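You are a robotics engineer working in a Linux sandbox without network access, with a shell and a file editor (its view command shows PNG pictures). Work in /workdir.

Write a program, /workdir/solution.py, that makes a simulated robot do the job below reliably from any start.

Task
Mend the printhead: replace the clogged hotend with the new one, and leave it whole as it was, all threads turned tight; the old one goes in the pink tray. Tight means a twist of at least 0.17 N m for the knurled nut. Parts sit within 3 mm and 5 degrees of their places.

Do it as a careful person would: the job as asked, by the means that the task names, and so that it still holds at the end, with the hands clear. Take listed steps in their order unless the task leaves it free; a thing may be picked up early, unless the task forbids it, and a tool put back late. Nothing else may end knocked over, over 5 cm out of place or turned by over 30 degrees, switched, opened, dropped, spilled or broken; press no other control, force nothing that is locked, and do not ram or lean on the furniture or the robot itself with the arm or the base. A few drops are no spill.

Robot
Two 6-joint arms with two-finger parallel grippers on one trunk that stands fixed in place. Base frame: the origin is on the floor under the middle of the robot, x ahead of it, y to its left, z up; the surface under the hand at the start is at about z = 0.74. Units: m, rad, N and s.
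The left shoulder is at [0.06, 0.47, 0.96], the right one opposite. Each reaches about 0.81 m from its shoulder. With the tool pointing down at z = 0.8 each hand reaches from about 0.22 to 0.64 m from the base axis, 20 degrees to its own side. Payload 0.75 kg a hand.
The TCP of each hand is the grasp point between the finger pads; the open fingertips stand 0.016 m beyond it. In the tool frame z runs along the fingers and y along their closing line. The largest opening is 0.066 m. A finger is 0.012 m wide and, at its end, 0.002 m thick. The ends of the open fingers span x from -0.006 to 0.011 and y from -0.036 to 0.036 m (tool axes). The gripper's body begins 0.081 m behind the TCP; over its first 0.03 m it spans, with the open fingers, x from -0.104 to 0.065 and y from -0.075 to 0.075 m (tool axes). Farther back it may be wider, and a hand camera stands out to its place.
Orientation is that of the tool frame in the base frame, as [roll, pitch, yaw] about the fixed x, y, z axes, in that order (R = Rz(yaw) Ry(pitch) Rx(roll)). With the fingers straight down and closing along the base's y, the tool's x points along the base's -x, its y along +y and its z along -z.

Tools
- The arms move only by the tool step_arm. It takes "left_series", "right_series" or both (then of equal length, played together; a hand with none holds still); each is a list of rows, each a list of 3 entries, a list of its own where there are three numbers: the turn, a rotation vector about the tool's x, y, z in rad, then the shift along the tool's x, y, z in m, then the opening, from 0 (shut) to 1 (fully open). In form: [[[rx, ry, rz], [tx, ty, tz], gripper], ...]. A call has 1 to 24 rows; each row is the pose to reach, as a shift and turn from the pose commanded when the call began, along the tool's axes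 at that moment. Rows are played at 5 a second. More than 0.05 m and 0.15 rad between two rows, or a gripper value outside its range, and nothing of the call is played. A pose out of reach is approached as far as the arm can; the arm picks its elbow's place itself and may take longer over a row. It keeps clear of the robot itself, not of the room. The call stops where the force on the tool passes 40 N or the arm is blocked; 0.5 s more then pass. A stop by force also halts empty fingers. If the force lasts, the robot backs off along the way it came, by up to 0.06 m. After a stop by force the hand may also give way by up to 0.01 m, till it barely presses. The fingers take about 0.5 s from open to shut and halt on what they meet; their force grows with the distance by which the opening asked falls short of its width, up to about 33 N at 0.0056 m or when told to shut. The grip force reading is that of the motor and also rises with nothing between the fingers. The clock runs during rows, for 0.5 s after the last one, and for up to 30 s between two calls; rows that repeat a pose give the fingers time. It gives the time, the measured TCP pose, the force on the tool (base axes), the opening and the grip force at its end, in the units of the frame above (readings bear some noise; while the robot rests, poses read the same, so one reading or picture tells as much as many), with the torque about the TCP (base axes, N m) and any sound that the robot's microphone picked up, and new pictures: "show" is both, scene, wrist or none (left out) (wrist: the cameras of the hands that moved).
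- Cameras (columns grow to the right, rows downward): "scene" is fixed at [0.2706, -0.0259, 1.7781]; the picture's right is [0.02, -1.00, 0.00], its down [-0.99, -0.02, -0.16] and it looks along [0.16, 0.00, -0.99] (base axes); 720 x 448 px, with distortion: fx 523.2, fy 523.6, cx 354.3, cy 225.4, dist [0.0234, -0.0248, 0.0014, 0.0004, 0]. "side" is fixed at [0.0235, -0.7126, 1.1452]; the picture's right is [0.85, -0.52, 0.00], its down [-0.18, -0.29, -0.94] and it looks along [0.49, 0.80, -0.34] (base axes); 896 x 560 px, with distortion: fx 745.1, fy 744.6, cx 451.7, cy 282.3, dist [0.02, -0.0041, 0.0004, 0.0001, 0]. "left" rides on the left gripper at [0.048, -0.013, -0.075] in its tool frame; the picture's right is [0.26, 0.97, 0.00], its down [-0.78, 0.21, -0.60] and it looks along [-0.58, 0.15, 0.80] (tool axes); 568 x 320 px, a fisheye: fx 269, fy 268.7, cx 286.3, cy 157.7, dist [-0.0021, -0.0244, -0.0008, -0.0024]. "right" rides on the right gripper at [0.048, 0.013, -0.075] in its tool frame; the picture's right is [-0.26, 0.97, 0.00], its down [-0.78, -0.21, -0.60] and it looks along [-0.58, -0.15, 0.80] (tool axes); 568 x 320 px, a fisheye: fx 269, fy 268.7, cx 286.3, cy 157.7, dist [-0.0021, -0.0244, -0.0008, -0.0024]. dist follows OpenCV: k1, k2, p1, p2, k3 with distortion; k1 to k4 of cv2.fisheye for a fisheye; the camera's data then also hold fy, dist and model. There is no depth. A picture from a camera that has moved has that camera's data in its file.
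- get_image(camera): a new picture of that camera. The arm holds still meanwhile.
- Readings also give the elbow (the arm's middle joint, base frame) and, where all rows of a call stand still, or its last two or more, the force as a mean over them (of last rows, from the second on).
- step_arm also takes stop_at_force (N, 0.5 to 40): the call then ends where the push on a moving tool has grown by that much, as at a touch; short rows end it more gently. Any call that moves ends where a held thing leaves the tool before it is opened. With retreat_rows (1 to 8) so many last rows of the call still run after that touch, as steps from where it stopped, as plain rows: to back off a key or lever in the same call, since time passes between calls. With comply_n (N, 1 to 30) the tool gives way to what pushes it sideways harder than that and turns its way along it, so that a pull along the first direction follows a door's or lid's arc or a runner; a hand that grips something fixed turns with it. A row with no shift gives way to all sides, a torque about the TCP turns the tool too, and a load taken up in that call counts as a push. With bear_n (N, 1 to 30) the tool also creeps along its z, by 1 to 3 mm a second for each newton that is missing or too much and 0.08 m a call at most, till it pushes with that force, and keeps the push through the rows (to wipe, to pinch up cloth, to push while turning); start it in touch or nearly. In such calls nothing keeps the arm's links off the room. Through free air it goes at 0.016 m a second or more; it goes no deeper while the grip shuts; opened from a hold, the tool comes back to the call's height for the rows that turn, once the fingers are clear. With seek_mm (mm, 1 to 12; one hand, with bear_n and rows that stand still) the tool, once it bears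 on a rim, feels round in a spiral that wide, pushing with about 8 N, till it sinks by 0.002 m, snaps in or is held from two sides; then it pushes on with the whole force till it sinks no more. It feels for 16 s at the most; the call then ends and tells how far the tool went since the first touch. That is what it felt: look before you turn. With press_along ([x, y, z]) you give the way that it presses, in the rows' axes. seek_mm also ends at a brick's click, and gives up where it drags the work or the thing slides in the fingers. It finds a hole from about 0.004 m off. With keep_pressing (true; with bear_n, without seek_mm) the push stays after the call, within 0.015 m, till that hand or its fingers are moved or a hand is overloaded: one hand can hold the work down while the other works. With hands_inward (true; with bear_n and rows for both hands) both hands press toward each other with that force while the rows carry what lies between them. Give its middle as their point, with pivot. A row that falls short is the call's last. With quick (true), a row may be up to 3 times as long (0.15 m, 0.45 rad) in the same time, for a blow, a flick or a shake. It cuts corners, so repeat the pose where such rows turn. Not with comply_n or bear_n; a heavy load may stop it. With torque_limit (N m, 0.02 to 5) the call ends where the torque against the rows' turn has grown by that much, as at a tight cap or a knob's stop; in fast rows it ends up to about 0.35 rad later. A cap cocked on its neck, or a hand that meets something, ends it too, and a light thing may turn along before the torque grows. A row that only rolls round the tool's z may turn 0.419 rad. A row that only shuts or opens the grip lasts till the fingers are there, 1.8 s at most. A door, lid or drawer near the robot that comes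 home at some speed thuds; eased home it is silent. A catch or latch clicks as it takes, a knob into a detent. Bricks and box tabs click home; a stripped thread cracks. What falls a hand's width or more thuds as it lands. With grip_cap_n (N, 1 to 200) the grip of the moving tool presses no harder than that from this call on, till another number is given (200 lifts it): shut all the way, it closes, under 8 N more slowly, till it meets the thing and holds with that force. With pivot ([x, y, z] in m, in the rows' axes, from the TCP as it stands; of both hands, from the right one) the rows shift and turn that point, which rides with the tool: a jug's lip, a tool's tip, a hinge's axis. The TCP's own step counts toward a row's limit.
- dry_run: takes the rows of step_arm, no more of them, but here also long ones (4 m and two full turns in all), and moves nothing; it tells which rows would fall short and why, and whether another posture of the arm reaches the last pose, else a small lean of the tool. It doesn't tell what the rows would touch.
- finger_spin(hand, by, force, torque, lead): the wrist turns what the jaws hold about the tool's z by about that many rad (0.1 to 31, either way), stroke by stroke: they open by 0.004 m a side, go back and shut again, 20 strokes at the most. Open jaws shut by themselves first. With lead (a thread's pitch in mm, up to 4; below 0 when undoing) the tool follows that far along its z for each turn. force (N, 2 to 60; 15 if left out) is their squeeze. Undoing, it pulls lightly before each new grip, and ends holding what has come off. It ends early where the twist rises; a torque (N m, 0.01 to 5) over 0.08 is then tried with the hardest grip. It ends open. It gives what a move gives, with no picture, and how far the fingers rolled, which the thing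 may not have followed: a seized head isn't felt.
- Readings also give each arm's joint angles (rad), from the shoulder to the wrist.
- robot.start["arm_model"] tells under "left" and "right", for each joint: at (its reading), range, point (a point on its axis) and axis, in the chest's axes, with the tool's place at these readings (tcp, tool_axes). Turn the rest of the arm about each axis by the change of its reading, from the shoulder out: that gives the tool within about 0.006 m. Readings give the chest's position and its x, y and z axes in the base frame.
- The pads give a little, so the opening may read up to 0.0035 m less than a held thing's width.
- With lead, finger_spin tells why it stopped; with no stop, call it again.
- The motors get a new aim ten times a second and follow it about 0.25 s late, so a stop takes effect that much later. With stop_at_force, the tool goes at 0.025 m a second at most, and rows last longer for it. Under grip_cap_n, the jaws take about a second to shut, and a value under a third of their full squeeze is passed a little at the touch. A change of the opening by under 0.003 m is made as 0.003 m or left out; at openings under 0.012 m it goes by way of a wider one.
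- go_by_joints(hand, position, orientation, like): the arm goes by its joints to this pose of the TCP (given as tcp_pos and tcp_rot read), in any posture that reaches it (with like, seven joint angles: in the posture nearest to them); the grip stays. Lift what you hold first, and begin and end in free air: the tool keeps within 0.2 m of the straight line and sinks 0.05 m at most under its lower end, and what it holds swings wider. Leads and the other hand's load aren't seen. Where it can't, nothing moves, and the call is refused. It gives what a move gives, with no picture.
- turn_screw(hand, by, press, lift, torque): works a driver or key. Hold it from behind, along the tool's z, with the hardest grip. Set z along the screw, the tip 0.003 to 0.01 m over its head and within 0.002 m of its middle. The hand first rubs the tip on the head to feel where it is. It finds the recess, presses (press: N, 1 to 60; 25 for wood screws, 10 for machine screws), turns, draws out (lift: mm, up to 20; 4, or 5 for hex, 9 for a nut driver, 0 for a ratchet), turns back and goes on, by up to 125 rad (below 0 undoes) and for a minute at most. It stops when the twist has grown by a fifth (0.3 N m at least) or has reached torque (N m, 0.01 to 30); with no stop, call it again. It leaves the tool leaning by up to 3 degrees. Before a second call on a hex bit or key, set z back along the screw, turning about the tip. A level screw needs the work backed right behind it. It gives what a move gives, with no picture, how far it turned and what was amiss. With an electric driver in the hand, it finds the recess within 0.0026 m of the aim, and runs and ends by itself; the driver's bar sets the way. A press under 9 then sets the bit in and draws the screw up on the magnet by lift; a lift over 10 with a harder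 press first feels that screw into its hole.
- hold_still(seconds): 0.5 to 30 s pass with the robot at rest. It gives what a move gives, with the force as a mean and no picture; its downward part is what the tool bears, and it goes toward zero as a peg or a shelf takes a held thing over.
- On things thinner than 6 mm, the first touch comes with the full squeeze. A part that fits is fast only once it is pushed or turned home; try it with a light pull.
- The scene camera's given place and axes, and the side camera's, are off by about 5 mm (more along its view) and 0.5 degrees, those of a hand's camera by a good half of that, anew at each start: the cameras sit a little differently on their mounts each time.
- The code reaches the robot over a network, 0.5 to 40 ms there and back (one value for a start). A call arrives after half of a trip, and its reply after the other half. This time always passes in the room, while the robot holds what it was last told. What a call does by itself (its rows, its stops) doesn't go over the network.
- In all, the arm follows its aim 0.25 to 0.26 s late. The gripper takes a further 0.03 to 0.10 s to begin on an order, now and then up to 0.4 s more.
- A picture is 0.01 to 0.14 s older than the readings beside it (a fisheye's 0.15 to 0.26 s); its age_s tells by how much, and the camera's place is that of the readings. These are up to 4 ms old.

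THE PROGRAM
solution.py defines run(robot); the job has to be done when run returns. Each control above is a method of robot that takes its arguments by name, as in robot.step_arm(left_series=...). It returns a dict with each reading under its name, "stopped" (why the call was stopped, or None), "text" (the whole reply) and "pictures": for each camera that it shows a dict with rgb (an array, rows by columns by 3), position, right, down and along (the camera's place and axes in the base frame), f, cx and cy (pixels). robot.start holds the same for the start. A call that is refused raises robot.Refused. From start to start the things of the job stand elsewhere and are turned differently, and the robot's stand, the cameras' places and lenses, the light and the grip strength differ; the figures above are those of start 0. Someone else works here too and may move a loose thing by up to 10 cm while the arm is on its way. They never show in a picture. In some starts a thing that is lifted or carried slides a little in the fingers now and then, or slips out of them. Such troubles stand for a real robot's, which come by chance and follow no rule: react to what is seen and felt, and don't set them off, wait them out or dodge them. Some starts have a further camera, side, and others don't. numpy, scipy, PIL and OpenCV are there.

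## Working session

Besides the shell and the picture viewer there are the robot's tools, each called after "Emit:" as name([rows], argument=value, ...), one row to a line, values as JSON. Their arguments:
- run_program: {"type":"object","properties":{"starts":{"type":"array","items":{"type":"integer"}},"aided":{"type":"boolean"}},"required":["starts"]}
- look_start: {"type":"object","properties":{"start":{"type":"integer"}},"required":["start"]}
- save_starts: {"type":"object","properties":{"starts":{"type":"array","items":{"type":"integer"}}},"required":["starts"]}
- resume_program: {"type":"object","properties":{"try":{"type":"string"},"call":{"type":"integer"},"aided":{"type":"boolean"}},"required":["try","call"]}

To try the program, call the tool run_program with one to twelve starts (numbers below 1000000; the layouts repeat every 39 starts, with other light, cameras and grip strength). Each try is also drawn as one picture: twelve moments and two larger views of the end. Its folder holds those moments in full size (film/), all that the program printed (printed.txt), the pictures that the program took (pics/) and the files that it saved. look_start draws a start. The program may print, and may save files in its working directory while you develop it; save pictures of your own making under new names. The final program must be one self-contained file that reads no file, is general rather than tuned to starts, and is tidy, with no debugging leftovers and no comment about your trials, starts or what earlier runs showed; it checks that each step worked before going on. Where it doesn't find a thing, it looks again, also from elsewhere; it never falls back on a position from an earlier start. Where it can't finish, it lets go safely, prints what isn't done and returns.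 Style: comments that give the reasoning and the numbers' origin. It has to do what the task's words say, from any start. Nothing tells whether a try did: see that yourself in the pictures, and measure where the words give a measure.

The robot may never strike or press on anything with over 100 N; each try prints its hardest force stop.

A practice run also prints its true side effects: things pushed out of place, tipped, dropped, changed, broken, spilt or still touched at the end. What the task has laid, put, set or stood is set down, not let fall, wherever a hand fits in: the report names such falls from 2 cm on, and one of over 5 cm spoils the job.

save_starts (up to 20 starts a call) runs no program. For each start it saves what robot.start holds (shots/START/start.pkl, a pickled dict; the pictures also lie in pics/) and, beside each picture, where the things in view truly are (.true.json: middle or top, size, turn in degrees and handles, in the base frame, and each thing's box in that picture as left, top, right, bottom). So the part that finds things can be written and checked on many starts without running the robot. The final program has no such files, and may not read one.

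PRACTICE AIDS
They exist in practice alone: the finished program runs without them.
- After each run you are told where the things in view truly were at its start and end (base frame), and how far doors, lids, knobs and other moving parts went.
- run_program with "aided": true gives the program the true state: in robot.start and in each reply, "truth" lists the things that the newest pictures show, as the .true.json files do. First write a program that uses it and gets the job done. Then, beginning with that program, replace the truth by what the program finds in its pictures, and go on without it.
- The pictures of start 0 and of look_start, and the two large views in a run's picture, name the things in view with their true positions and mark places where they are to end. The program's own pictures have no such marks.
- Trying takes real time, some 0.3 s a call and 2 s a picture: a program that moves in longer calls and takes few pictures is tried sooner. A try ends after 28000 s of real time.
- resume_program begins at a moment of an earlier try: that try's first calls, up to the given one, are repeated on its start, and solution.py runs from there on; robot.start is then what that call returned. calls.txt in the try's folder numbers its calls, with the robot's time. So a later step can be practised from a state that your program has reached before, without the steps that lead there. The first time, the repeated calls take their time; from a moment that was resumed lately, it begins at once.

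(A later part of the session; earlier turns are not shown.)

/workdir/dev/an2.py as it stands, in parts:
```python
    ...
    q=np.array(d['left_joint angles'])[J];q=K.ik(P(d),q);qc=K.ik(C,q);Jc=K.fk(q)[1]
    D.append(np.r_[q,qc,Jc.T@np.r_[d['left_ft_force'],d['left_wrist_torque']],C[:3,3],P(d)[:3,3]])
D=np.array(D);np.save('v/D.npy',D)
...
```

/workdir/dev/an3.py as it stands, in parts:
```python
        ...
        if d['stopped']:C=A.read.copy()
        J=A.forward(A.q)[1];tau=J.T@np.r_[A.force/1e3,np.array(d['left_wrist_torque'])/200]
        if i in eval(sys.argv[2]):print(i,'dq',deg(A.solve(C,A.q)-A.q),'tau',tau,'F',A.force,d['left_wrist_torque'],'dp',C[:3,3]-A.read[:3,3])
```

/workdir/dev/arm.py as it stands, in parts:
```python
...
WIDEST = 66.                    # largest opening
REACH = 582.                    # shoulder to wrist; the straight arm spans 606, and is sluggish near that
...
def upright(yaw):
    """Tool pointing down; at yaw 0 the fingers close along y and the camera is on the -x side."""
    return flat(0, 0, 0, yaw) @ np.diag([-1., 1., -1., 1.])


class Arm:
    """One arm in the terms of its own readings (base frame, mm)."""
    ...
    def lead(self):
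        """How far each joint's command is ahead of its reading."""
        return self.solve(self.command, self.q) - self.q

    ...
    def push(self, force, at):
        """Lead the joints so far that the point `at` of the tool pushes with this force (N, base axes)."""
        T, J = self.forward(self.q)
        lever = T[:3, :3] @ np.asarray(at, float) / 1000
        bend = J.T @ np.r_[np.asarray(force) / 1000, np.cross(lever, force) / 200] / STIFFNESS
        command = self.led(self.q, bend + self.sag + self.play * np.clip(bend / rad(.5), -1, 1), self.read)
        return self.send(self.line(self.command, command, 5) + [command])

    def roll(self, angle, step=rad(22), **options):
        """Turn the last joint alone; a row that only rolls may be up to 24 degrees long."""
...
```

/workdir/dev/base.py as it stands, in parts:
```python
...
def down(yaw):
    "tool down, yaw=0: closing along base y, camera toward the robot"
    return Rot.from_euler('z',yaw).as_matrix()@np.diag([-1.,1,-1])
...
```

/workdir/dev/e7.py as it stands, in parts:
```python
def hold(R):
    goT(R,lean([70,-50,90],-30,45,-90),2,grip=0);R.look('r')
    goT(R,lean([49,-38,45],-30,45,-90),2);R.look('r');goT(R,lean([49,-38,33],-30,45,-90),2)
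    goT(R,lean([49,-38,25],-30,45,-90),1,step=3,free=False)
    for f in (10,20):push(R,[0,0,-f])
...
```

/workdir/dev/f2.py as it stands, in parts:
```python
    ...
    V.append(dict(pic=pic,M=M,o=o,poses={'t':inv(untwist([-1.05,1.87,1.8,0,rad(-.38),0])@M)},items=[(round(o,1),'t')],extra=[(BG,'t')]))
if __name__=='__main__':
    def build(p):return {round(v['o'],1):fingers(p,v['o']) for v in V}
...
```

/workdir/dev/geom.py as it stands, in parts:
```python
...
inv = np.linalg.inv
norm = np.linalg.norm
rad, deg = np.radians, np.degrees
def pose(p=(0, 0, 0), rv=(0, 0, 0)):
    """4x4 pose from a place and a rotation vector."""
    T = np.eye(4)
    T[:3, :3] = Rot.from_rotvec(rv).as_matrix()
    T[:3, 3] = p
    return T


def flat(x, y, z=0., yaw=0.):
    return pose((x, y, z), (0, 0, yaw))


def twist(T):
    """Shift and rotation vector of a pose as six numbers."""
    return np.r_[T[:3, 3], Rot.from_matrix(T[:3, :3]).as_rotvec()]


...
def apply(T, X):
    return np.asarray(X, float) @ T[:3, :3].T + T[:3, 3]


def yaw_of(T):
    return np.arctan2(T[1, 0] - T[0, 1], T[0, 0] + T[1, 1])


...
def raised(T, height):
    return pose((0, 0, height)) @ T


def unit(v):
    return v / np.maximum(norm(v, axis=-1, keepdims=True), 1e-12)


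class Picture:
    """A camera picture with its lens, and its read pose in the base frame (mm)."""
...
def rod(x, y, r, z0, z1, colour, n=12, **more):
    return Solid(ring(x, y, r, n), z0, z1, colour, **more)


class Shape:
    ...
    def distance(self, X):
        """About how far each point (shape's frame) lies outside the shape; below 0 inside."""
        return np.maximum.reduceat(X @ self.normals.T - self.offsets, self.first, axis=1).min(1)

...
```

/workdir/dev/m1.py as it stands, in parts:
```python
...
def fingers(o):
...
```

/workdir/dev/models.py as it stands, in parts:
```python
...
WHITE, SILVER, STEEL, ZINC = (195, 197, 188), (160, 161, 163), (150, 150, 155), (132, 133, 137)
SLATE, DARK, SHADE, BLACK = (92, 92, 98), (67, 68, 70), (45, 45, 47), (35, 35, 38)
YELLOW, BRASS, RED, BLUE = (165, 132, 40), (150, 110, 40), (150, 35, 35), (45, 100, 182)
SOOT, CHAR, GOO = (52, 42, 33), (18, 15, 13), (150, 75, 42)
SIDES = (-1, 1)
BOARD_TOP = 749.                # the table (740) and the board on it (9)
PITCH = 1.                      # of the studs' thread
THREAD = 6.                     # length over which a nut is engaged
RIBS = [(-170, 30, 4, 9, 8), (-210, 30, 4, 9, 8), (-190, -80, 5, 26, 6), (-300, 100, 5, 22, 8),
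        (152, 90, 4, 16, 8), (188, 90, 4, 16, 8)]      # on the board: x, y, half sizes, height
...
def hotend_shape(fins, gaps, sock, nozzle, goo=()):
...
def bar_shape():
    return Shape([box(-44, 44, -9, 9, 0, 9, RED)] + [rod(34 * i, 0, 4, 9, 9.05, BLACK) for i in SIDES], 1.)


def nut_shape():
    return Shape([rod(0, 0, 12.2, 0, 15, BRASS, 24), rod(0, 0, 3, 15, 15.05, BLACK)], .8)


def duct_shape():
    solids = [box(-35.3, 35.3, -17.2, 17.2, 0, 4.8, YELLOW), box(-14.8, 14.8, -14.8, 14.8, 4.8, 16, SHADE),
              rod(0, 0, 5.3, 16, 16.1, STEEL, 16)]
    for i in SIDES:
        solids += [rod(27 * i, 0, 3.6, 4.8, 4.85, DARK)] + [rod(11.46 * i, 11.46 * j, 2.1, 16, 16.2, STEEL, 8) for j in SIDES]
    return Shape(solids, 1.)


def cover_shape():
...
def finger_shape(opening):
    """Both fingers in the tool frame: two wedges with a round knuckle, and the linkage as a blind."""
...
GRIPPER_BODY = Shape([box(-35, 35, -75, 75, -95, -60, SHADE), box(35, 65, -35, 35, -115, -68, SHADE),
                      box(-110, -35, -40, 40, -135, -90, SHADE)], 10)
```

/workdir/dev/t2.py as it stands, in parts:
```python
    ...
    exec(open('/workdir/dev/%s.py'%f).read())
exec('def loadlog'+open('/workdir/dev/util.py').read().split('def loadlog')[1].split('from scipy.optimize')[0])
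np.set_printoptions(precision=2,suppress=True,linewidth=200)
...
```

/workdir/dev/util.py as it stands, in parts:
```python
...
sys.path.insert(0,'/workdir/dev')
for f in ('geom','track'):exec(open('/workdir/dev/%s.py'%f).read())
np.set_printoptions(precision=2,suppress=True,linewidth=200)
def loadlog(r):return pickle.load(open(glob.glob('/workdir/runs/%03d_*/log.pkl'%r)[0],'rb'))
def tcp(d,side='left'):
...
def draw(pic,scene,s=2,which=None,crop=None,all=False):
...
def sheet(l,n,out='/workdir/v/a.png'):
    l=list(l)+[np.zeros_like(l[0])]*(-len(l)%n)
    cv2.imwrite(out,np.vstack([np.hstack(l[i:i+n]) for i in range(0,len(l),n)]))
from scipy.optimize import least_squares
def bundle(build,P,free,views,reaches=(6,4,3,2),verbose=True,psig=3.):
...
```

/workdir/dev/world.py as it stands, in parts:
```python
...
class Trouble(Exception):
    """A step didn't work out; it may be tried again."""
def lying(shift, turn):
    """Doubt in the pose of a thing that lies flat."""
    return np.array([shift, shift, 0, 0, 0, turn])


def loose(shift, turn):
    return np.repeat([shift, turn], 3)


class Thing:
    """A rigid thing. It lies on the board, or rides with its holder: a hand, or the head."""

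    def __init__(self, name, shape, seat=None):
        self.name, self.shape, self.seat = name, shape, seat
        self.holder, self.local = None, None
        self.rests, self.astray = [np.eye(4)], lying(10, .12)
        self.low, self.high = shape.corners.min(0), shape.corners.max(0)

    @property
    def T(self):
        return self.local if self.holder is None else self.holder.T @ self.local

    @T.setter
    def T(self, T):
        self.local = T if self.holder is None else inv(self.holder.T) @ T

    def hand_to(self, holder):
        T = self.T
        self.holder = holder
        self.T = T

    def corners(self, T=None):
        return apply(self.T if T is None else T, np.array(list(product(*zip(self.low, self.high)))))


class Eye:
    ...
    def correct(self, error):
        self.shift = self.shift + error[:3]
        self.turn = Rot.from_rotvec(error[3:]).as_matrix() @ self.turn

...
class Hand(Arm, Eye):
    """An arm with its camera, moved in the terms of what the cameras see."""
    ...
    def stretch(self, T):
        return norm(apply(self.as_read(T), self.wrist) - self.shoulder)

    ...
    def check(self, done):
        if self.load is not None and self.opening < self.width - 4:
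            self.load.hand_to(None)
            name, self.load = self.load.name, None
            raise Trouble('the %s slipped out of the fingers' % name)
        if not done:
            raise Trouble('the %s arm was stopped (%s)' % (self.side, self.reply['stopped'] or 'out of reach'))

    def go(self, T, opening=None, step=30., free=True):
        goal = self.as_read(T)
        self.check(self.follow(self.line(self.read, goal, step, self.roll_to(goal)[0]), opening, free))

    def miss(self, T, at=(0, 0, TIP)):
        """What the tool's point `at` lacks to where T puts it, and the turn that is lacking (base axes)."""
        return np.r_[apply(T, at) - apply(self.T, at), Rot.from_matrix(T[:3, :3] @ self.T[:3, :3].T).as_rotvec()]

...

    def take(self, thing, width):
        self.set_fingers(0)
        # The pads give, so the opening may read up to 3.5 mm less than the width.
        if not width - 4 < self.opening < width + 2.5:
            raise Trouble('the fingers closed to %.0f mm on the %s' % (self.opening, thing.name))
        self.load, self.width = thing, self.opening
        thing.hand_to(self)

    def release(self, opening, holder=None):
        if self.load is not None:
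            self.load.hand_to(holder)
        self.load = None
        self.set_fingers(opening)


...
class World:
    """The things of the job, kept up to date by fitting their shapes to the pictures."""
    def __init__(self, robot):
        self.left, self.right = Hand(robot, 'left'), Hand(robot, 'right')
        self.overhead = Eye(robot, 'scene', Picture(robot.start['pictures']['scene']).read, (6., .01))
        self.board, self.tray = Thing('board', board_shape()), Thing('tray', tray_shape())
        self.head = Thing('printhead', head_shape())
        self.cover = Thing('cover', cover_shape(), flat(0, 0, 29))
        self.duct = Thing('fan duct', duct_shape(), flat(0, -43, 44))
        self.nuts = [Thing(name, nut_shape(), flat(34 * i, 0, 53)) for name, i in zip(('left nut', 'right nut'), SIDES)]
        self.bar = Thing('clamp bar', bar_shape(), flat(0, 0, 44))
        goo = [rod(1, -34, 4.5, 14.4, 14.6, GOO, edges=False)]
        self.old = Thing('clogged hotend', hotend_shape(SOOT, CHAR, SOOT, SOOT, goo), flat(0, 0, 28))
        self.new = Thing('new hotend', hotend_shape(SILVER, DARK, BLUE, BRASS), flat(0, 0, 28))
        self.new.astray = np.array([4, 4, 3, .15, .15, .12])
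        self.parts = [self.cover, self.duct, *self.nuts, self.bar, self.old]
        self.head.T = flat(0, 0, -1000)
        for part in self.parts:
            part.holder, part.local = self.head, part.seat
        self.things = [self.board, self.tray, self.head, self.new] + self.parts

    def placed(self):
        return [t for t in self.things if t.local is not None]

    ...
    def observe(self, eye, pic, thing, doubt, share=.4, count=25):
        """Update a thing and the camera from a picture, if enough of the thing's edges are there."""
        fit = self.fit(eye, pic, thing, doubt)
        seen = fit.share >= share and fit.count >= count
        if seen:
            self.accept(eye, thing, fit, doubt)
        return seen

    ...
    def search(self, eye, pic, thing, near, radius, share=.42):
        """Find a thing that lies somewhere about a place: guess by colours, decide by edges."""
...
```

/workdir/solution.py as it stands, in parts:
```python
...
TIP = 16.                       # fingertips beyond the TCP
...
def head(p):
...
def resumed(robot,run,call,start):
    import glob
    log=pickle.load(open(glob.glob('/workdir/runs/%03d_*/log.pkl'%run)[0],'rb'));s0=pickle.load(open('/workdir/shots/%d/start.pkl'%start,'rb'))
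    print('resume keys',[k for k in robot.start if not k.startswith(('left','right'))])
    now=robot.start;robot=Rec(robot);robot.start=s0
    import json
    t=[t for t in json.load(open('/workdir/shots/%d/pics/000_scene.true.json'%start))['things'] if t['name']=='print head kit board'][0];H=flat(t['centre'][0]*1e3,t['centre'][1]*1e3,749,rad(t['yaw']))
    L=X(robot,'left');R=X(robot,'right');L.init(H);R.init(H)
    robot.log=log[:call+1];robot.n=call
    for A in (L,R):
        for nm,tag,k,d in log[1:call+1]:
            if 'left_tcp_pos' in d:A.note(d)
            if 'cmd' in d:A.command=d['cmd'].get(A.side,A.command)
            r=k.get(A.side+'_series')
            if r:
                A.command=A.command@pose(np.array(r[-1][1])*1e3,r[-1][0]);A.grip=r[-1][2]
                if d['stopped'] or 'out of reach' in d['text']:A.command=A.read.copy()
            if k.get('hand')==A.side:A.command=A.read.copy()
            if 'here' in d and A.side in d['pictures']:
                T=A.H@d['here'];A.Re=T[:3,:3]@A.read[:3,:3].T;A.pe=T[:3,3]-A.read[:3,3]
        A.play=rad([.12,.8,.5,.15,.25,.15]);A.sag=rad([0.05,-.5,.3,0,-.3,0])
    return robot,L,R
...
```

```bash
cd /workdir; python3 - <<'E'
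s=open('dev/world.py').read()
s=s.replace('''    def __init__(self, name, shape, seat=None):
        self.name, self.shape, self.seat = name, shape, seat
''','''    def __init__(self, name, shape, seat=None, entry=0., width=0., gape=0., holds=()):
        """A part has a seat on the head, meets its guides `entry` above it, and is gripped across
        `width`, with the fingers coming open to `gape`, in one of the tool poses `holds`."""
        self.name, self.shape, self.seat, self.entry = name, shape, seat, entry
        self.width, self.gape, self.holds = width, gape, holds
''')
a=s.index("        self.cover = Thing(");b=s.index("        self.new.astray")
s=s[:a]+'''        # The cover is taken with the hand leaning away from the other one, which holds the head down.
        self.cover = Thing('cover', cover_shape(), flat(0, 0, 29), 6.7, 42.6, 60, [hold((12, 0, 33.5), 180, 25), hold((0, 0, 33.5), 0)])
        self.duct = Thing('fan duct', duct_shape(), flat(0, -43, 44), 12.3, 29.6, 42, [hold((0, 0, 7.5), a) for a in (180, 0)])
        self.bar = Thing('clamp bar', bar_shape(), flat(0, 0, 44), 20, 18, 32, [hold((0, 0, 3), a) for a in (180, 0)])
        # A nut is held on the tool's axis, to be turned about it.
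        round_holds = [hold((0, 0, 4), a, off=0) for a in range(0, 360, 30)]
        self.nuts = [Thing(name, nut_shape(), flat(34 * i, 0, 53), 11, 24.4, 36, round_holds)
                     for name, i in zip(('left nut', 'right nut'), SIDES)]
        # The fingertips stay above the pocket's rim, and between the studs.
        by_heatsink = (flat(0, 0, 28), 5.3, 21.8, 29, [hold((0, -4, 8), a, lean) for lean in (0, 15, -15, 28, -28) for a in (90, 270)])
        goo = [rod(1, -34, 4.5, 14.4, 14.6, GOO, edges=False)]
        self.old = Thing('clogged hotend', hotend_shape(SOOT, CHAR, SOOT, SOOT, goo), *by_heatsink)
        self.new = Thing('new hotend', hotend_shape(SILVER, DARK, BLUE, BRASS), *by_heatsink)
'''+s[b:]
s=s.replace("class Thing:",'''def hold(at, yaw, lean=0., off=3.3):
    """Tool pose with the fingertips at a point; their middle lies 3.3 mm off the tool's axis."""
    return pose(at) @ upright(rad(yaw)) @ pose(rv=(0, rad(lean), 0)) @ pose((-off, 0, -TIP))


class Thing:''')
s=s.replace("def take(self, thing, width):\n","def take(self, thing, width):\n")
s+='''
    def clearance(self, T, opening, obstacles):
        """The least gap between a gripper at T and obstacles, given as (shape, pose)."""
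        gaps = []
        for shape in (finger_shape(opening), GRIPPER_BODY):
            corners = apply(T, shape.corners)
            # The leaflet stands behind the board, 45 mm or more from its edge.
            gaps.append(195 - apply(inv(self.board.T), corners)[:, 1].max())
            for other, place in obstacles:
                gaps.append(other.distance(apply(inv(place), corners)).min())
                gaps.append(shape.distance(apply(inv(T) @ place, other.points[::3])).min())
        return min(gaps)

    def obstacles(self, *but):
        return [(t.shape, t.T) for t in self.placed() if t not in but]
'''
open('dev/world.py','w').write(s)
E
cat > dev/job.py <<'E'


# ---------------------------------------------------------------- the job

class Job(World):

    # ------------------------------------------------------------ looking

    def rest(self, hand):
        """Out of the overhead camera's view and of the other hand's way, high above the board's end."""
        self.travel(hand, pose((330, 480 if hand is self.left else -480, 1000)) @ upright(0))

    def look(self, hand, thing=None, doubt=None):
        """Take the hand's bearings from the head or the board, check what it holds, then look at a thing."""
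        pic = self.picture(hand)
        near = norm((hand.T - self.head.T)[:2, 3]) < 150
        self.head_seen = near and self.observe(hand, pic, self.head, lying(1.5, .015), count=60)
        if not self.head_seen:
            self.observe(hand, pic, self.board, lying(3, .01), count=60)
        if hand.load is not None:
            self.load_seen = self.observe(hand, pic, hand.load, loose(1.2, .03))
        if thing is not None:
            return self.observe(hand, pic, thing, doubt) or self.search(hand, pic, thing, thing.T[:3, 3], 130)

    def view(self, hand, at, height):
        """A pose within reach, about so high above the board, from which the hand's camera looks down on a place."""
        toward = unit((hand.shoulder - at) * (1, 1, 0))
        facing = np.arctan2(toward[1], toward[0])
        for lean in (0, 15, 30, 45):
            # With the camera on the shoulder's side, leaning toward it brings the wrist nearer.
            T = flat(at[0], at[1], BOARD_TOP) @ upright(facing + np.pi) @ pose(rv=(0, -rad(lean), 0)) @ pose((0, 0, -height))
            if hand.stretch(T) < REACH - 10:
                break
        return T

    def survey(self):
        for hand in (self.left, self.right):
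            self.rest(hand)
        eye = self.overhead
        if not self.search(eye, self.picture(eye), self.head, np.array([450, 100]), 350):
            raise Trouble('the printhead was not found')
        self.board.T = self.head.T
        pic = self.picture(eye)
        # From here on the board's place in this picture is the reference for all else.
        eye.cov = np.diag([0, 0, 6, .003, .003, 0]) ** 2
        if not self.observe(eye, pic, self.board, lying(10, .03)):
            raise Trouble('the board was not found')
        eye.cov = np.diag(loose(1, .001)) ** 2
        self.observe(eye, pic, self.head, lying(8, .1))
        for thing in (self.tray, self.new):
            if not self.search(eye, pic, thing, self.board.T[:3, 3], 380, share=.25):
                raise Trouble('the %s was not found' % thing.name)

    def take_bearings(self, hand):
        """A hand's readings and the overhead camera disagree by up to 3 cm: the head shows by how much."""
        self.travel(hand, self.view(hand, self.head.T[:3, 3], 165), WIDEST)
        before, pic = self.head.T, self.picture(hand)
        if not self.search(hand, pic, self.head, before[:3, 3], 130):
            raise Trouble('the %s camera does not find the printhead' % hand.side)
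        hand.correct(hand.miss(before @ inv(self.head.T) @ hand.T, (0, 0, 0)))
        self.head.T = before

    # ------------------------------------------------------------ moving

    def travel(self, hand, goal, opening=None):
        """Up, across above everything on the way, and down to the goal."""
        start = hand.T
        carried = np.vstack([[(0, -35, TIP), (0, 35, TIP)]] + ([hand.load.corners(hand.load.local)] if hand.load else []))
        hang = max(-(carried @ T[2, :3]).min() for T in (start, goal))
        a, way = start[:2, 3], (goal - start)[:2, 3]
        top = BOARD_TOP + 8
        for thing in self.placed():
            if thing is not hand.load and thing is not self.board:
                X = apply(thing.T, thing.shape.points[::4])
                beside = X[:, :2] - a - np.clip((X[:, :2] - a) @ way / (way @ way + 1e-9), 0, 1)[:, None] * way
                top = np.max(X[norm(beside, axis=1) < norm(carried[:, :2], axis=1).max() + 15, 2], initial=top)
        level = top + hang + (14 if hand.load else 25)
        if start[2, 3] < level - 3:
            hand.go(raised(start, level - start[2, 3]))
        if goal[2, 3] < level - 3:
            hand.go(raised(goal, level - goal[2, 3]), opening)
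        hand.go(goal, opening)

    def best_hold(self, hand, thing, goal=None):
        """The grip that the arm reaches, here and at the goal, and that leaves the fingers room."""
        def cost(rank, grip):
            T = thing.T @ grip
            strain = max(hand.strain(T), 0 if goal is None else hand.strain(goal @ grip))
            if thing.holder is None:
                strain += max(0, 2.5 - self.clearance(T, thing.gape + 4, self.obstacles(thing))) / 3
            if thing in self.nuts:
                # Any way round will do: let the camera look toward the head.
                return strain + .1 * T[:3, 0] @ unit(self.head.T[:3, 3] - thing.T[:3, 3])
            return strain + .06 * rank
        return thing.holds[np.argmin([cost(*h) for h in enumerate(thing.holds)])]

    def see(self, hand, thing):
        """Look at a thing near the fingers; it must be there."""
        if thing.holder is self.head:
            self.look(hand)
            if not self.head_seen:
                raise Trouble('the printhead is not where it was')
        elif not self.look(hand, thing, thing.astray * .4):
            raise Trouble('the %s is not where it was' % thing.name)

    def pick(self, hand, thing, goal=None):
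        gape = thing.gape + (4 if thing.holder is None else 0)
        depth = thing.high[2] - apply(thing.holds[0], (0, 0, TIP))[2]
        for _ in range(3):
            grip = self.best_hold(hand, thing, goal)
            aim = thing.T @ grip @ pose((0, 0, -depth - 35))
            self.travel(hand, aim, gape)
            self.see(hand, thing)
            off = hand.miss(thing.T @ self.best_hold(hand, thing, goal) @ pose((0, 0, -depth - 35)))
            if norm(off[:3]) < 20 and (norm(off[3:]) < .5 or thing in self.nuts):
                break
        else:
            raise Trouble('the %s keeps moving' % thing.name)
        for back in (depth + 6, 0):
            hand.go(thing.T @ grip @ pose((0, 0, -back)), step=12)
            self.see(hand, thing)
            hand.settle(thing.T @ grip @ pose((0, 0, -back)), 1., tries=4)
        hand.take(thing, thing.width)

    def lift(self, hand, height):
        """Straight up, slowly, off the guides; then see how the thing sits in the fingers."""
        hand.go(raised(hand.T, height), step=5, free=False)
        self.look(hand)

    def put(self, hand, T):
        """Set what the hand holds down at the pose T."""
        thing = hand.load
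        self.travel(hand, raised(T, 22) @ inv(thing.local))
        self.look(hand)
        hand.go(raised(T, -1.5) @ inv(thing.local), step=8, free=False)
        hand.release(thing.gape + 4)
        thing.T = T @ flat(*twist(inv(T) @ thing.T)[:2])
        hand.go(raised(hand.T, thing.high[2] + 12))
        self.see(hand, thing)

    def free_places(self, thing, turns):
        """Poses on the board for a thing, with how much room each lacks for it and for the fingers."""
        taken, wanted = [], []
        for other in self.placed():
            if other is self.board:
                boxes = [(other.T, (x - a, y - b), (x + a, y + b), 14) for x, y, a, b, _ in RIBS]
            elif other is thing or other.holder is not None:
                continue
            else:
                gap = 45 if other is self.new else 35 if self.cover in (thing, other) else 27
                boxes = [(T, other.low, other.high, gap) for T in [other.T] + [self.work_place] * (other is self.head)]
            for T, low, high, gap in boxes:
                points = list(product(*(np.linspace(a, b, int((b - a) / 10) + 2) for a, b in zip(low[:2], high[:2])), [0]))
                taken.append(apply(inv(self.board.T) @ T, points)[:, :2])
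                wanted.append(np.full(len(points), gap))
        taken, wanted = np.vstack(taken), np.concatenate(wanted)
        middles = np.mgrid[-350:351:10, -130:91:10].reshape(2, -1).T
        half = (thing.high - thing.low)[:2] / 2
        for turn in turns:
            R = flat(0, 0, 0, turn)[:2, :2]
            gaps = norm(np.maximum(np.abs((taken @ R)[None] - (middles @ R)[:, None]) - half, 0), axis=2)
            lack = np.maximum((wanted - gaps).max(1), 0)
            on_board = (np.abs(middles) + np.abs(R) @ half < (362, 142)).all(1)
            for xy, short in zip(middles[on_board], lack[on_board]):
                yield self.board.T @ flat(*xy, 0, turn) @ flat(*-thing.shape.centre[:2]), short

    def park(self, thing):
        """Set a part aside on the board, near the head and within easy reach."""
        hand = self.left

        def cost(place):
            T, lack = place
            tool = T @ inv(thing.local)
            return (lack + max(0, hand.stretch(tool) - REACH + 15) + .03 * norm((T - self.head.T)[:2, 3])
                    + 2 * abs(yaw_of(inv(thing.T) @ T)))
        turn = yaw_of(inv(self.board.T) @ thing.T)
        places = sorted(self.free_places(thing, turn + rad([0, 90, -90])), key=cost)
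        self.put(hand, next(T for T, _ in places if hand.strain(T @ inv(thing.local)) < .3))

    def take_off(self, thing):
        self.pick(self.left, thing)
        self.lift(self.left, thing.entry + 12)
        self.park(thing)

    def insert(self, thing, home=0.):
        """Bring the held part down over its guides till it is `home` above its seat."""
        hand = self.left

        def aim(height, aside=(0, 0)):
            return self.head.T @ pose((*aside, height)) @ thing.seat @ inv(thing.local)

        def height():
            return (inv(thing.seat) @ inv(self.head.T) @ thing.T)[2, 3]

        def look():
            self.look(hand)
            if not (self.head_seen and self.load_seen):
                raise Trouble('the %s or its seat is not seen well enough' % thing.name)
        self.travel(hand, aim(thing.entry + 22))
        look()
        for attempt in range(7):
            # After two straight tries, feel round the aim.
            aside = (attempt > 1) * .9 * np.array([np.cos(2.5 * attempt), np.sin(2.5 * attempt)])
            hand.go(aim(thing.entry + 3, aside), step=8)
            look()
            hand.settle(aim(thing.entry + 2.5, aside), .5, thing.local[:3, 3], height=1.)
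            hand.go(aim(max(thing.entry - 5, home - 1.5), aside), step=2.5, free=False)
            note('insert', attempt, height(), twist(inv(thing.seat) @ inv(self.head.T) @ thing.T))
            if height() < thing.entry - 2.5:
                break
        else:
            raise Trouble('the %s does not go into its place' % thing.name)
        hand.go(aim(home - 2), step=4, free=False)
        look()
        note('inserted', height(), twist(inv(thing.seat) @ inv(self.head.T) @ thing.T))

    def seated(self, thing, home=0.):
        """See from above whether a part that was let go sits in its place."""
        hand = self.left
        hand.go(raised(hand.T, thing.high[2] + 8), step=12)
        pic = self.picture(hand)
        seen = self.observe(hand, pic, self.head, lying(1.5, .015), count=60) and self.observe(hand, pic, thing, loose(1.5, .04))
        off = twist(inv(raised(thing.seat, home)) @ thing.local)
        note('seated', thing.name, seen, off)
        if thing in self.nuts:
            off[5] = 0
        return seen and norm(off[:3]) < 2.8 and norm(off[3:]) < rad(5)

    def put_on(self, thing):
        self.pick(self.left, thing, self.head.T @ thing.seat)
        self.lift(self.left, 15)
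        self.insert(thing)
        self.left.release(thing.gape, self.head)
        if not self.seated(thing):
            raise Trouble('the %s does not sit in its place' % thing.name)
        thing.local = thing.seat

    # ------------------------------------------------------------ the cover

    def hold_head_down(self):
        """The cover's snaps hold more than the head weighs: press on its block with the shut right hand."""
        hand, spot = self.right, self.head.T @ pose((49, -38, 28))
        pulling = [(shape, raised(self.cover.T, z) @ self.cover.holds[0]) for z in (0, 30)
                   for shape in (finger_shape(self.cover.gape), GRIPPER_BODY)]

        def stance(bearing, lean, roll):
            return pose(rv=(0, 0, rad(bearing))) @ pose(rv=(0, rad(lean), 0)) @ upright(np.pi - rad(roll)) @ pose((-3.3, 0, -TIP))

        def cost(angles):
            T = spot @ stance(*angles)
            gap = self.clearance(T, 0., self.obstacles(self.head) + pulling)
            return hand.strain(T) + max(0, 12 - gap) / 8 + angles[1] / 100
        angles = min(product((-30, -45, -60, -75), (38, 45, 52, 60), (-90, -45, 0)), key=cost)
        note('stance', angles, cost(angles))
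        for back, up in ((30, 45), (0, 18), (0, 5)):
            T = self.head.T @ pose((49, -38, 28 + up)) @ stance(*angles) @ pose((0, 0, -back))
            if back:
                self.travel(hand, T, 0)
            else:
                hand.go(T, step=12)
            self.see(hand, self.old)
        T = self.head.T @ pose((49, -38, 28)) @ stance(*angles)
        hand.settle(raised(T, 4), 1.2)
        hand.go(raised(T, -3), step=3, free=False)
        for force in (10, 22):
            hand.check(hand.push((0, 0, -force), (3.3, 0, TIP)))

    def withdraw_right(self):
        hand = self.right
        hand.go(raised(hand.T @ pose((0, 0, -15)), 15), step=8, free=False)
        hand.go(hand.T @ pose((0, 0, -90)))
        self.rest(hand)

    def cover_off(self):
        hand, cover = self.left, self.cover
        self.take_bearings(hand)
        self.travel(hand, self.view(hand, apply(self.head.T, (-190, 0, 0)), 190))
        self.take_bearings(self.right)
        self.hold_head_down()
        self.pick(hand, cover)
        before = hand.T[2, 3]
        for force in range(6, 33, 3):
            hand.check(hand.push((0, 0, force), (3.3, 0, TIP)))
            if hand.T[2, 3] > before + 7:
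                break
        else:
            raise Trouble('the cover does not come off')
        self.lift(hand, max(before + 28 - hand.T[2, 3], 1))
        self.withdraw_right()
        self.plan_work_place()
        self.park(cover)

    def cover_on(self):
        hand, cover = self.left, self.cover
        self.pick(hand, cover, self.head.T @ cover.seat)
        self.lift(hand, 15)
        self.insert(cover)
        for force in (8, 14, 20, 26, 30):
            hand.check(hand.push((0, 0, -force), (3.3, 0, TIP)))
            self.look(hand)
            note('press', force, hand.reply['left_ft_force'], twist(inv(cover.seat) @ inv(self.head.T) @ cover.T))
        hand.go(hand.T, free=False)
        hand.release(cover.gape, self.head)
        if not self.seated(cover):
            raise Trouble('the cover does not sit in its place')
        cover.local = cover.seat

    # ------------------------------------------------------------ the nuts

    def plan_work_place(self):
        """Where the head has to stand for the left hand to be upright over both nuts: 45 mm nearer at most."""
        self.first_place = self.head.T
        over = max(self.left.stretch(self.head.T @ nut.seat @ nut.holds[0]) for nut in self.nuts) - REACH
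        toward = unit((self.left.shoulder - self.head.T[:3, 3]) * (1, 1, 0))
        self.work_place = pose(toward * (min(over + 3, 45) if over > 4 else 0)) @ self.head.T

    def slide_head(self, place):
        """Draw the head along the board by its bar, while the nuts clamp that."""
        hand, bar = self.left, self.bar
        for _ in range(3):
            if norm((place - self.head.T)[:2, 3]) < 7 and abs(yaw_of(inv(place) @ self.head.T)) < rad(4):
                return
            self.pick(hand, bar, place @ bar.seat)
            hand.release(0, self.head)
            grip = inv(self.head.T) @ hand.T
            hand.go(place @ grip, step=5, free=False)
            self.head.T = self.head.T @ flat(*twist(inv(self.head.T) @ hand.T @ inv(grip))[[0, 1, 2, 5]] * (1, 1, 0, 1))
            bar.local = bar.seat
            hand.go(hand.T, free=False)
            hand.release(bar.gape)
            hand.go(raised(hand.T, 30), step=12)
            self.observe(hand, self.picture(hand), self.head, lying(4, .05))

    def nut_height(self, nut):
        return nut.local[2, 3] - nut.seat[2, 3]

    def regrip(self, nut, sense):
        """Wind the open hand to where a stroke of this sense begins, see how high the nut is, and grip it."""
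        hand = self.left

        def aim(up=0.):
            T = raised(nut.T, up) @ nut.holds[0]
            return T @ flat(0, 0, 0, yaw_of(inv(T) @ hand.T))
        arriving = norm(hand.miss(aim())[:3]) > 6
        if arriving:
            self.travel(hand, nut.T @ self.best_hold(hand, nut) @ pose((0, 0, -30)), nut.gape)
            self.see(hand, nut)
            hand.go(aim(), step=10)
        hand.check(hand.roll(hand.q[5] - sense * STROKE / 2))
        nut.local = raised(nut.seat, self.nut_height(nut))
        pic = self.picture(hand)
        self.observe(hand, pic, self.head, lying(1.5, .015), count=60)
        if not self.observe(hand, pic, nut, np.array([.6, .6, .6, 0, 0, 0])):
            raise Trouble('the %s is not seen on its stud' % nut.name)
        note('nut', nut.local[:3, 3], 'head yaw', deg(yaw_of(inv(self.work_place) @ self.head.T)))
        hand.settle(aim(), .6, tries=6)
        hand.take(nut, nut.width)
        nut.hand_to(self.head)

    def let_go_of(self, nut):
        self.left.release(nut.gape, self.head)

    def unscrew(self, nut):
        hand = self.left
        strokes = int(np.ceil((THREAD + .4) / PITCH * 2 * np.pi / STROKE))
        for stroke in range(strokes):
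            self.regrip(nut, -1)
            if stroke == 0:
                hand.check(hand.roll(-rad(24), rad(3)))
            hand.check(hand.roll(hand.q[5] - STROKE / 2))
            nut.local = raised(nut.seat, min(self.nut_height(nut) + PITCH * STROKE / 2 / np.pi, THREAD + .5))
            if stroke < strokes - 1:
                self.let_go_of(nut)
        nut.hand_to(hand)
        self.lift(hand, 18)
        self.park(nut)

    def screw_on(self, nut):
        hand = self.left
        self.pick(hand, nut, self.head.T @ nut.seat)
        self.lift(hand, 15)
        self.insert(nut, THREAD + .5)
        self.let_go_of(nut)
        nut.local = raised(nut.seat, THREAD + .5)
        for stroke in range(12):
            self.regrip(nut, 1)
            hand.check(hand.push((0, 0, -3), (0, 0, TIP)))
            if self.nut_height(nut) > 1.7:
                hand.check(hand.roll(STROKE))
            else:
                while hand.q[5] > -STROKE / 2:
                    if not hand.roll(rad(46), rad(2), torque_limit=.1):
                        break
                    note('slow', deg(hand.q[5]), deg(hand.lead()[5]), hand.reply['left_wrist_torque'])
                if hand.reply['stopped']:
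                    for i in range(12):
                        hand.roll(rad(2))
                        note('tight', deg(hand.q[5]), deg(hand.lead()[5]), hand.reply['left_wrist_torque'])
                        if abs(hand.reply['left_wrist_torque'][2]) > .42:
                            break
                    self.let_go_of(nut)
                    nut.local = nut.seat
                    self.seated(nut)
                    return
            nut.local = raised(nut.seat, max(self.nut_height(nut) - PITCH * STROKE / 2 / np.pi, 0))
            self.let_go_of(nut)
        raise Trouble('the %s does not come tight' % nut.name)

    # ------------------------------------------------------------ the hotends

    def old_out(self):
        """The tray is beyond the left hand's reach: lay the clogged hotend where the right one can take it."""
        left, right, old = self.left, self.right, self.old
        self.pick(left, old)
        self.lift(left, 25)
        toward = right.shoulder - self.board.T[:3, 3]
        turn = np.arctan2(toward[1], toward[0]) - yaw_of(self.board.T) + np.pi / 2

        def cost(place):
            T, lack = place
            return (lack + max(0, left.stretch(T @ inv(old.local)) - REACH + 5)
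                    + min(max(0, right.stretch(T @ grip) - REACH + 10) + rank // 2 for rank, grip in enumerate(old.holds)))
        places = [p for p in self.free_places(old, turn + rad([0, 180, 90, -90])) if p[1] < 10 and left.stretch(p[0] @ inv(old.local)) < REACH + 10]
        self.put(left, next(T for T, _ in sorted(places, key=cost) if left.strain(T @ inv(old.local)) < .5))
        self.travel(left, self.view(left, apply(self.board.T, (-200, 0, 0)), 150))

    def old_to_tray(self):
        hand, old = self.right, self.old
        self.pick(hand, old)
        self.lift(hand, 25)
        self.travel(hand, self.view(hand, self.tray.T[:3, 3], 110))
        self.see(hand, self.tray)
        middle = flat(*-old.shape.centre[:2])
        places = [self.tray.T @ flat(0, 0, 4, rad(a)) @ middle for a in range(0, 360, 30)]
        T = min(places, key=lambda T: hand.strain(T @ inv(old.local)) + .05 * abs(yaw_of(inv(old.T) @ T)))
        self.put(hand, T)
        self.rest(hand)

    def new_in(self):
        self.travel(self.left, self.view(self.left, apply(self.new.T, self.new.shape.centre), 70), WIDEST)
        self.look(self.left)
        if not self.search(self.left, self.picture(self.left), self.new, self.new.T[:3, 3], 130):
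            raise Trouble('the new hotend is not where it was')
        self.put_on(self.new)

    def steps(self):
        return [('find the things', self.survey),
                ('take the cover off', self.cover_off),
                ('take the fan duct off', lambda: self.take_off(self.duct)),
                ('draw the head within reach', lambda: self.slide_head(self.work_place)),
                *[('undo the %s' % nut.name, lambda nut=nut: self.unscrew(nut)) for nut in self.nuts],
                ('take the clamp bar off', lambda: self.take_off(self.bar)),
                ('take the clogged hotend out', self.old_out),
                ('lay the clogged hotend in the tray', self.old_to_tray),
                ('put the new hotend in', self.new_in),
                ('put the clamp bar on', lambda: self.put_on(self.bar)),
                *[('tighten the %s' % nut.name, lambda nut=nut: self.screw_on(nut)) for nut in self.nuts],
                ('slide the head back', lambda: self.slide_head(self.first_place)),
                ('put the fan duct on', lambda: self.put_on(self.duct)),
                ('put the cover on', self.cover_on),
                ('clear the hands', lambda: self.rest(self.left))]


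STROKE = rad(316)


def run(robot):
    job = Job(robot)
    for what, step in job.steps():
        step()
E
cat > dev/dbg.py <<'E'


# ---- development wrapper
import pickle, traceback, sys, glob, time, zlib
np.set_printoptions(precision=1, suppress=True, linewidth=200)
class Rec:
    def __init__(s, robot):
        s.r = robot; s.start = robot.start; s.Refused = robot.Refused; s.n = 0; s.truth = None
    def __getattr__(s, name):
        if name.startswith('__'): raise AttributeError(name)
        def f(**k):
            d = getattr(s.r, name)(**k); s.n += 1
            if name == 'get_image': s.truth = d.get('truth'); s.pic = d['pictures']
            else: s.t = d['t']
            ex = [l for l in d['text'].split('\n') if not l.startswith(('left_', 'right_', 't:', 'chest', 'left joints', 'right joints', 'taken'))]
            if ex and name != 'get_image': print('   [%d]' % s.n, ' | '.join(ex))
            return d
        return f
ROB = None; VIEWS = []
def note(*a):
    print('  %d' % ROB.n, *[('%.2f' % x if isinstance(x, (float, np.floating)) else x * ([1, 1, 1, 57.3, 57.3, 57.3] if len(x) == 6 else 1) if isinstance(x, np.ndarray) else x) for x in a])
_fit = World.fit
def fit(s, eye, pic, thing, doubt):
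    f = _fit(s, eye, pic, thing, doubt)
    print('    %d %s %s %.2f %d' % (ROB.n, eye.name[0], thing.name, f.share, f.count), f.news * [1, 1, 1, 57.3, 57.3, 57.3]) if VERBOSE or f.share < .5 else None
    return f
World.fit = fit
_pic = World.picture
def picture(s, eye):
    flush(s)
    pic = _pic(s, eye); s._last = (ROB.n, eye, ROB.pic[eye.name], eye.gain.copy(), eye.read.copy(), {t.name: t.T for t in s.placed()}, eye.camera)
    return pic
def flush(s):
    l = s.__dict__.pop('_last', None)
    if l:
        n, eye, d, gain, read, before, cam0 = l; d = dict(d); d['rgb'] = cv2.imencode('.jpg', d['rgb'], [1, 93])[1]
        VIEWS.append(dict(n=n, eye=eye.name, pic=d, gain=gain, camera=eye.camera, things={t.name: t.T for t in s.placed()}, before=before, cam0=cam0,
                          hands=[(h.opening, h.T) for h in (s.left, s.right)], truth=ROB.truth, mount=eye.mount, cov=eye.cov))
World.picture = picture
_rows = Arm.play_rows
def play_rows(s, rows, **k):
    flush(JOB); return _rows(s, rows, **k)
Arm.play_rows = play_rows
_settle = Hand.settle
def settle(s, T, within, at=(0, 0, TIP), **k):
    n = ROB.n; m = s.miss(T, at); ok = _settle(s, T, within, at, **k)
    if VERBOSE or not ok: note('settle', ROB.n - n, ok, m, s.miss(T, at))
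    return ok
Hand.settle = settle
def snapshot(job, i):
    flush(job)
    for e in (job.left, job.right, job.overhead): e.robot = None
    pickle.dump((ROB.n, i, job), open('state%02d.pkl' % i, 'wb'))
    for e in (job.left, job.right, job.overhead): e.robot = ROB
class Unp(pickle.Unpickler):
    def find_class(s, m, n): return globals()[n] if n in ('Job', 'Hand', 'Eye', 'Thing', 'Shape', 'Solid') else super().find_class(m, n)
import copyreg, io
class Pk(pickle.Pickler):
    def reducer_override(s, o):
        if type(o).__name__ in ('Job', 'Hand', 'Eye', 'Thing', 'Shape', 'Solid') and not isinstance(o, type): return eval, ('lambda: 0',)
        return NotImplemented
def freeze(job):
    ids = {id(o): k for k, o in [('L', job.left), ('R', job.right), ('O', job.overhead)] + [(t.name, t) for t in job.things]}
    ok = (np.ndarray, float, int, bool, type(None), dict, np.floating, np.bool_)
    fz = lambda o, keys=None: {k: ('ref', ids[id(v)]) if id(v) in ids else v for k, v in o.__dict__.items() if (id(v) in ids or isinstance(v, ok)) and (keys is None or k in keys) and k != '_last'}
    return dict(job=fz(job), **{k: fz(o) for k, o in [('L', job.left), ('R', job.right), ('O', job.overhead)]}, **{t.name: fz(t, STATE) for t in job.things})
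STATE = ('holder', 'local', 'turned', 'done', 'height')
def thaw(job, st):
    obj = dict(job=job, L=job.left, R=job.right, O=job.overhead, **{t.name: t for t in job.things})
    for k, d in st.items():
        for a, v in d.items(): setattr(obj[k], a, obj[v[1]] if isinstance(v, tuple) else v)
def compare(job):
    if not ROB.truth: return
    b = [t for t in ROB.truth if t['name'] == 'printhead']
    if not b: return
    H = flat(*np.array(b[0]['centre'][:2]) * 1e3, 749, rad(b[0]['yaw'])) @ flat(0, -5)
    print('   truth', '; '.join('%s %s %.0f/%.0f' % (t['name'], apply(inv(H), np.array(t['centre']) * 1e3), t['yaw'] - b[0]['yaw'], t['tilt']) for t in ROB.truth if 'centre' in t and t['name'] not in ('printhead', 'print head leaflet')))
def run(robot):
    global ROB, JOB
    ROB = Rec(robot); first = 0
    if RESUME:
        ROB.n, first, st, ROB.start = pickle.load(open(glob.glob('/workdir/runs/%03d_*/state%02d.pkl' % RESUME)[0], 'rb'))
    JOB = job = Job(ROB)
    if RESUME: thaw(job, st)
    start = {k: v for k, v in ROB.start.items()}
    try:
        if EXPERIMENT: return EXPERIMENT(job)
        for i, (what, step) in list(enumerate(job.steps()))[first:]:
            flush(job); pickle.dump((ROB.n, i, freeze(job), start), open('state%02d.pkl' % i, 'wb'))
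            print('== %d call %d t %.0f cpu %.0f: %s' % (i, ROB.n, getattr(ROB, 't', 0) if 't' in ROB.__dict__ else 0, time.process_time(), what))
            (job.attempt(step) if hasattr(job, 'attempt') else step()); compare(job)
            if i == LAST: break
        print('== finished')
    except Exception:
        traceback.print_exc(file=sys.stdout)
        if hasattr(job, 'give_up'): job.give_up()
    finally:
        flush(job); pickle.dump(VIEWS, open('views.pkl', 'wb'))
VERBOSE = True; RESUME = None; LAST = 99; EXPERIMENT = None
E
python3 - <<'E'
s=open('/workdir/dev/dbg.py').read()
a=s.index('def snapshot(');b=s.index('def freeze(')
s=s[:a]+s[b:]
open('/workdir/dev/dbg.py','w').write(s)
s=open('/workdir/dev/geom.py').read()
open('/workdir/dev/geom.py','w').write(s)
s=open('/workdir/dev/models.py').read()
s=s.replace("SIDES = (-1, 1)\n","SIDES = (-1, 1)\nTIP = 16.                       # fingertips beyond the TCP\n")
open('/workdir/dev/models.py','w').write(s)
E
cat > dev/build <<'E'
#!/bin/sh
# usage: dev/build ["python settings"]
cd /workdir; cat dev/geom.py dev/track.py dev/models.py dev/arm.py dev/world.py dev/job.py dev/dbg.py > solution.py; echo "$1" >> solution.py; python3 -m py_compile solution.py
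E
chmod +x dev/build
cat > dev/sv.py <<'E'
# show views of a run: sv.py RUN "[calls]" scale cols [nodraw]
import sys,pickle,json,glob,time
for f in ('geom','track','models','arm','world'):exec(open('/workdir/dev/%s.py'%f).read())
exec('def loadlog'+open('/workdir/dev/util.py').read().split('def loadlog')[1].split('from scipy.optimize')[0])
np.set_printoptions(precision=2,suppress=True,linewidth=200)
class Fake:
    def __init__(s,n):s.start=pickle.load(open('/workdir/shots/%d/start.pkl'%n,'rb'))
W=World(Fake(8));TH={t.name:t for t in W.things}
def views(r):return pickle.load(open(glob.glob('/workdir/runs/%03d_*/views.pkl'%r)[0],'rb'))
def load(v):
    d=dict(v['pic']);d['rgb']=cv2.imdecode(d['rgb'],1);pic=Picture(d);pic.smooth*=v['gain'].astype(np.float32)
    C=inv(v['camera']);names=list(v['things']);return pic,[(TH[n].shape,C@v['things'][n]) for n in names]+[(finger_shape(round(o,1)),C@T) for o,T in v['hands']],names
if __name__=='__main__' and sys.argv[0].endswith('sv.py'):
    V=views(int(sys.argv[1]));sel=eval(sys.argv[2]);s=float(sys.argv[3]);ims=[]
    for n in sel:
        v=min(V,key=lambda v:abs(v['n']-n));pic,scene,names=load(v)
        im=draw(pic,scene,s,[] if len(sys.argv)>5 else range(len(names)));im=cv2.resize(im,(int(568*s),int(320*s)));cv2.putText(im,'%d'%v['n'],(2,14),0,.5,(0,255,255),1);ims.append(im)
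    sheet(ims,int(sys.argv[4]))
E
dev/build
```

```text
(no output)
```

Emit:
run_program(starts=[8], aided=true)

```text
start 8: the program ran to its end; ended at 24 s after 9 calls; force stops 0; side effects: none; picture: runs/018_start8/film.png
truly, at the start (base frame, m): printhead middle [0.423, 0.156, 0.781], turned -89.0 degrees; new hotend middle [0.329, 0.262, 0.757], turned -101.0 degrees; fan duct middle [0.375, 0.155, 0.801], turned -89.0 degrees; head cover middle [0.418, 0.156, 0.802], turned -89.0 degrees; clogged hotend middle [0.4, 0.156, 0.785], turned -89.0 degrees; pink tray top [0.343, -0.116, 0.753], turned -89.0 degrees; scrap tray middle [0.343, -0.116, 0.759], turned -89.0 degrees; print head kit board middle [0.418, 0.156, 0.748], turned -89.0 degrees; print head leaflet middle [0.731, 0.223, 0.873], turned -86.0 degrees
truly, at the end (base frame, m): printhead middle [0.423, 0.156, 0.781], turned -89.0 degrees; new hotend middle [0.329, 0.262, 0.757], turned -101.0 degrees; fan duct middle [0.375, 0.155, 0.801], turned -89.0 degrees; head cover middle [0.418, 0.156, 0.802], turned -89.0 degrees; clogged hotend middle [0.4, 0.156, 0.785], turned -89.0 degrees; pink tray top [0.343, -0.116, 0.753], turned -89.0 degrees; print head kit board middle [0.418, 0.156, 0.748], turned -89.0 degrees; scrap tray middle [0.343, -0.116, 0.759], turned -89.0 degrees; print head leaflet middle [0.731, 0.223, 0.873], turned -86.0 degrees
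== 0 call 0 t 0 cpu 0: find the things
    3 s printhead 0.85 417 [-1.5  0.7  0.6  0.   0.1  0.7]
    4 s board 0.95 1157 [-2.2 -1.4 -0.5 -0.1 -0.1 -0.1]
    4 s printhead 0.89 859 [-3.8  2.   0.2  0.  -0.  -0.2]
    4 s tray 0.97 398 [-2.   2.   0.2 -0.  -0.   0.5]
    4 s tray 0.97 398 [-2.   2.   0.2 -0.  -0.   0.5]
    4 s tray 0.61 241 [-4.1  4.6 -0.   0.   0.   0.6]
    4 s new hotend 0.62 341 [ 0.7 -1.4  0.1  3.1 -1.4  1.5]
    4 s new hotend 0.63 323 [ 0.4 -0.5  0.3  4.6 -4.3  6.5]
    4 s new hotend 0.59 312 [ 0.7 -2.3  0.1  3.4  1.1 -3.9]
   truth new hotend [-107.6  -87.1    8. ] -12/0; fan duct [  0.2 -43.   52. ] 0/0; head cover [-0.1  0.  53. ] 0/0; clogged hotend [ -0.4 -18.   36. ] 0/0; print head kit board [-0.1  0.  -1. ] 0/0; scrap tray [270.6 -79.7  10. ] 0/0
== 1 call 4 t 6 cpu 7: take the cover off
    6 l printhead 0.74 222 [-3.3  1.4 -2.7  2.   1.3 -2.2]
    6 l printhead 0.90 430 [-1.3 -1.2  0.   2.2 -0.5 -2. ]
Traceback (most recent call last):
  File "solution.py", line 1478, in run
    (job.attempt(step) if hasattr(job, 'attempt') else step()); compare(job)
                                                       ~~~~^^
  File "solution.py", line 1207, in cover_off
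    self.take_bearings(self.right)
    ~~~~~~~~~~~~~~~~~~^^^^^^^^^^^^
  File "solution.py", line 988, in take_bearings
    raise Trouble('the %s camera does not find the printhead' % hand.side)
<run_path>.Trouble: the right camera does not find the printhead
```

```bash
cd /workdir; wc -l solution.py; python3 dev/sv.py 18 "[3,4,6,9]" 1 2
```

```text
1487 solution.py
```

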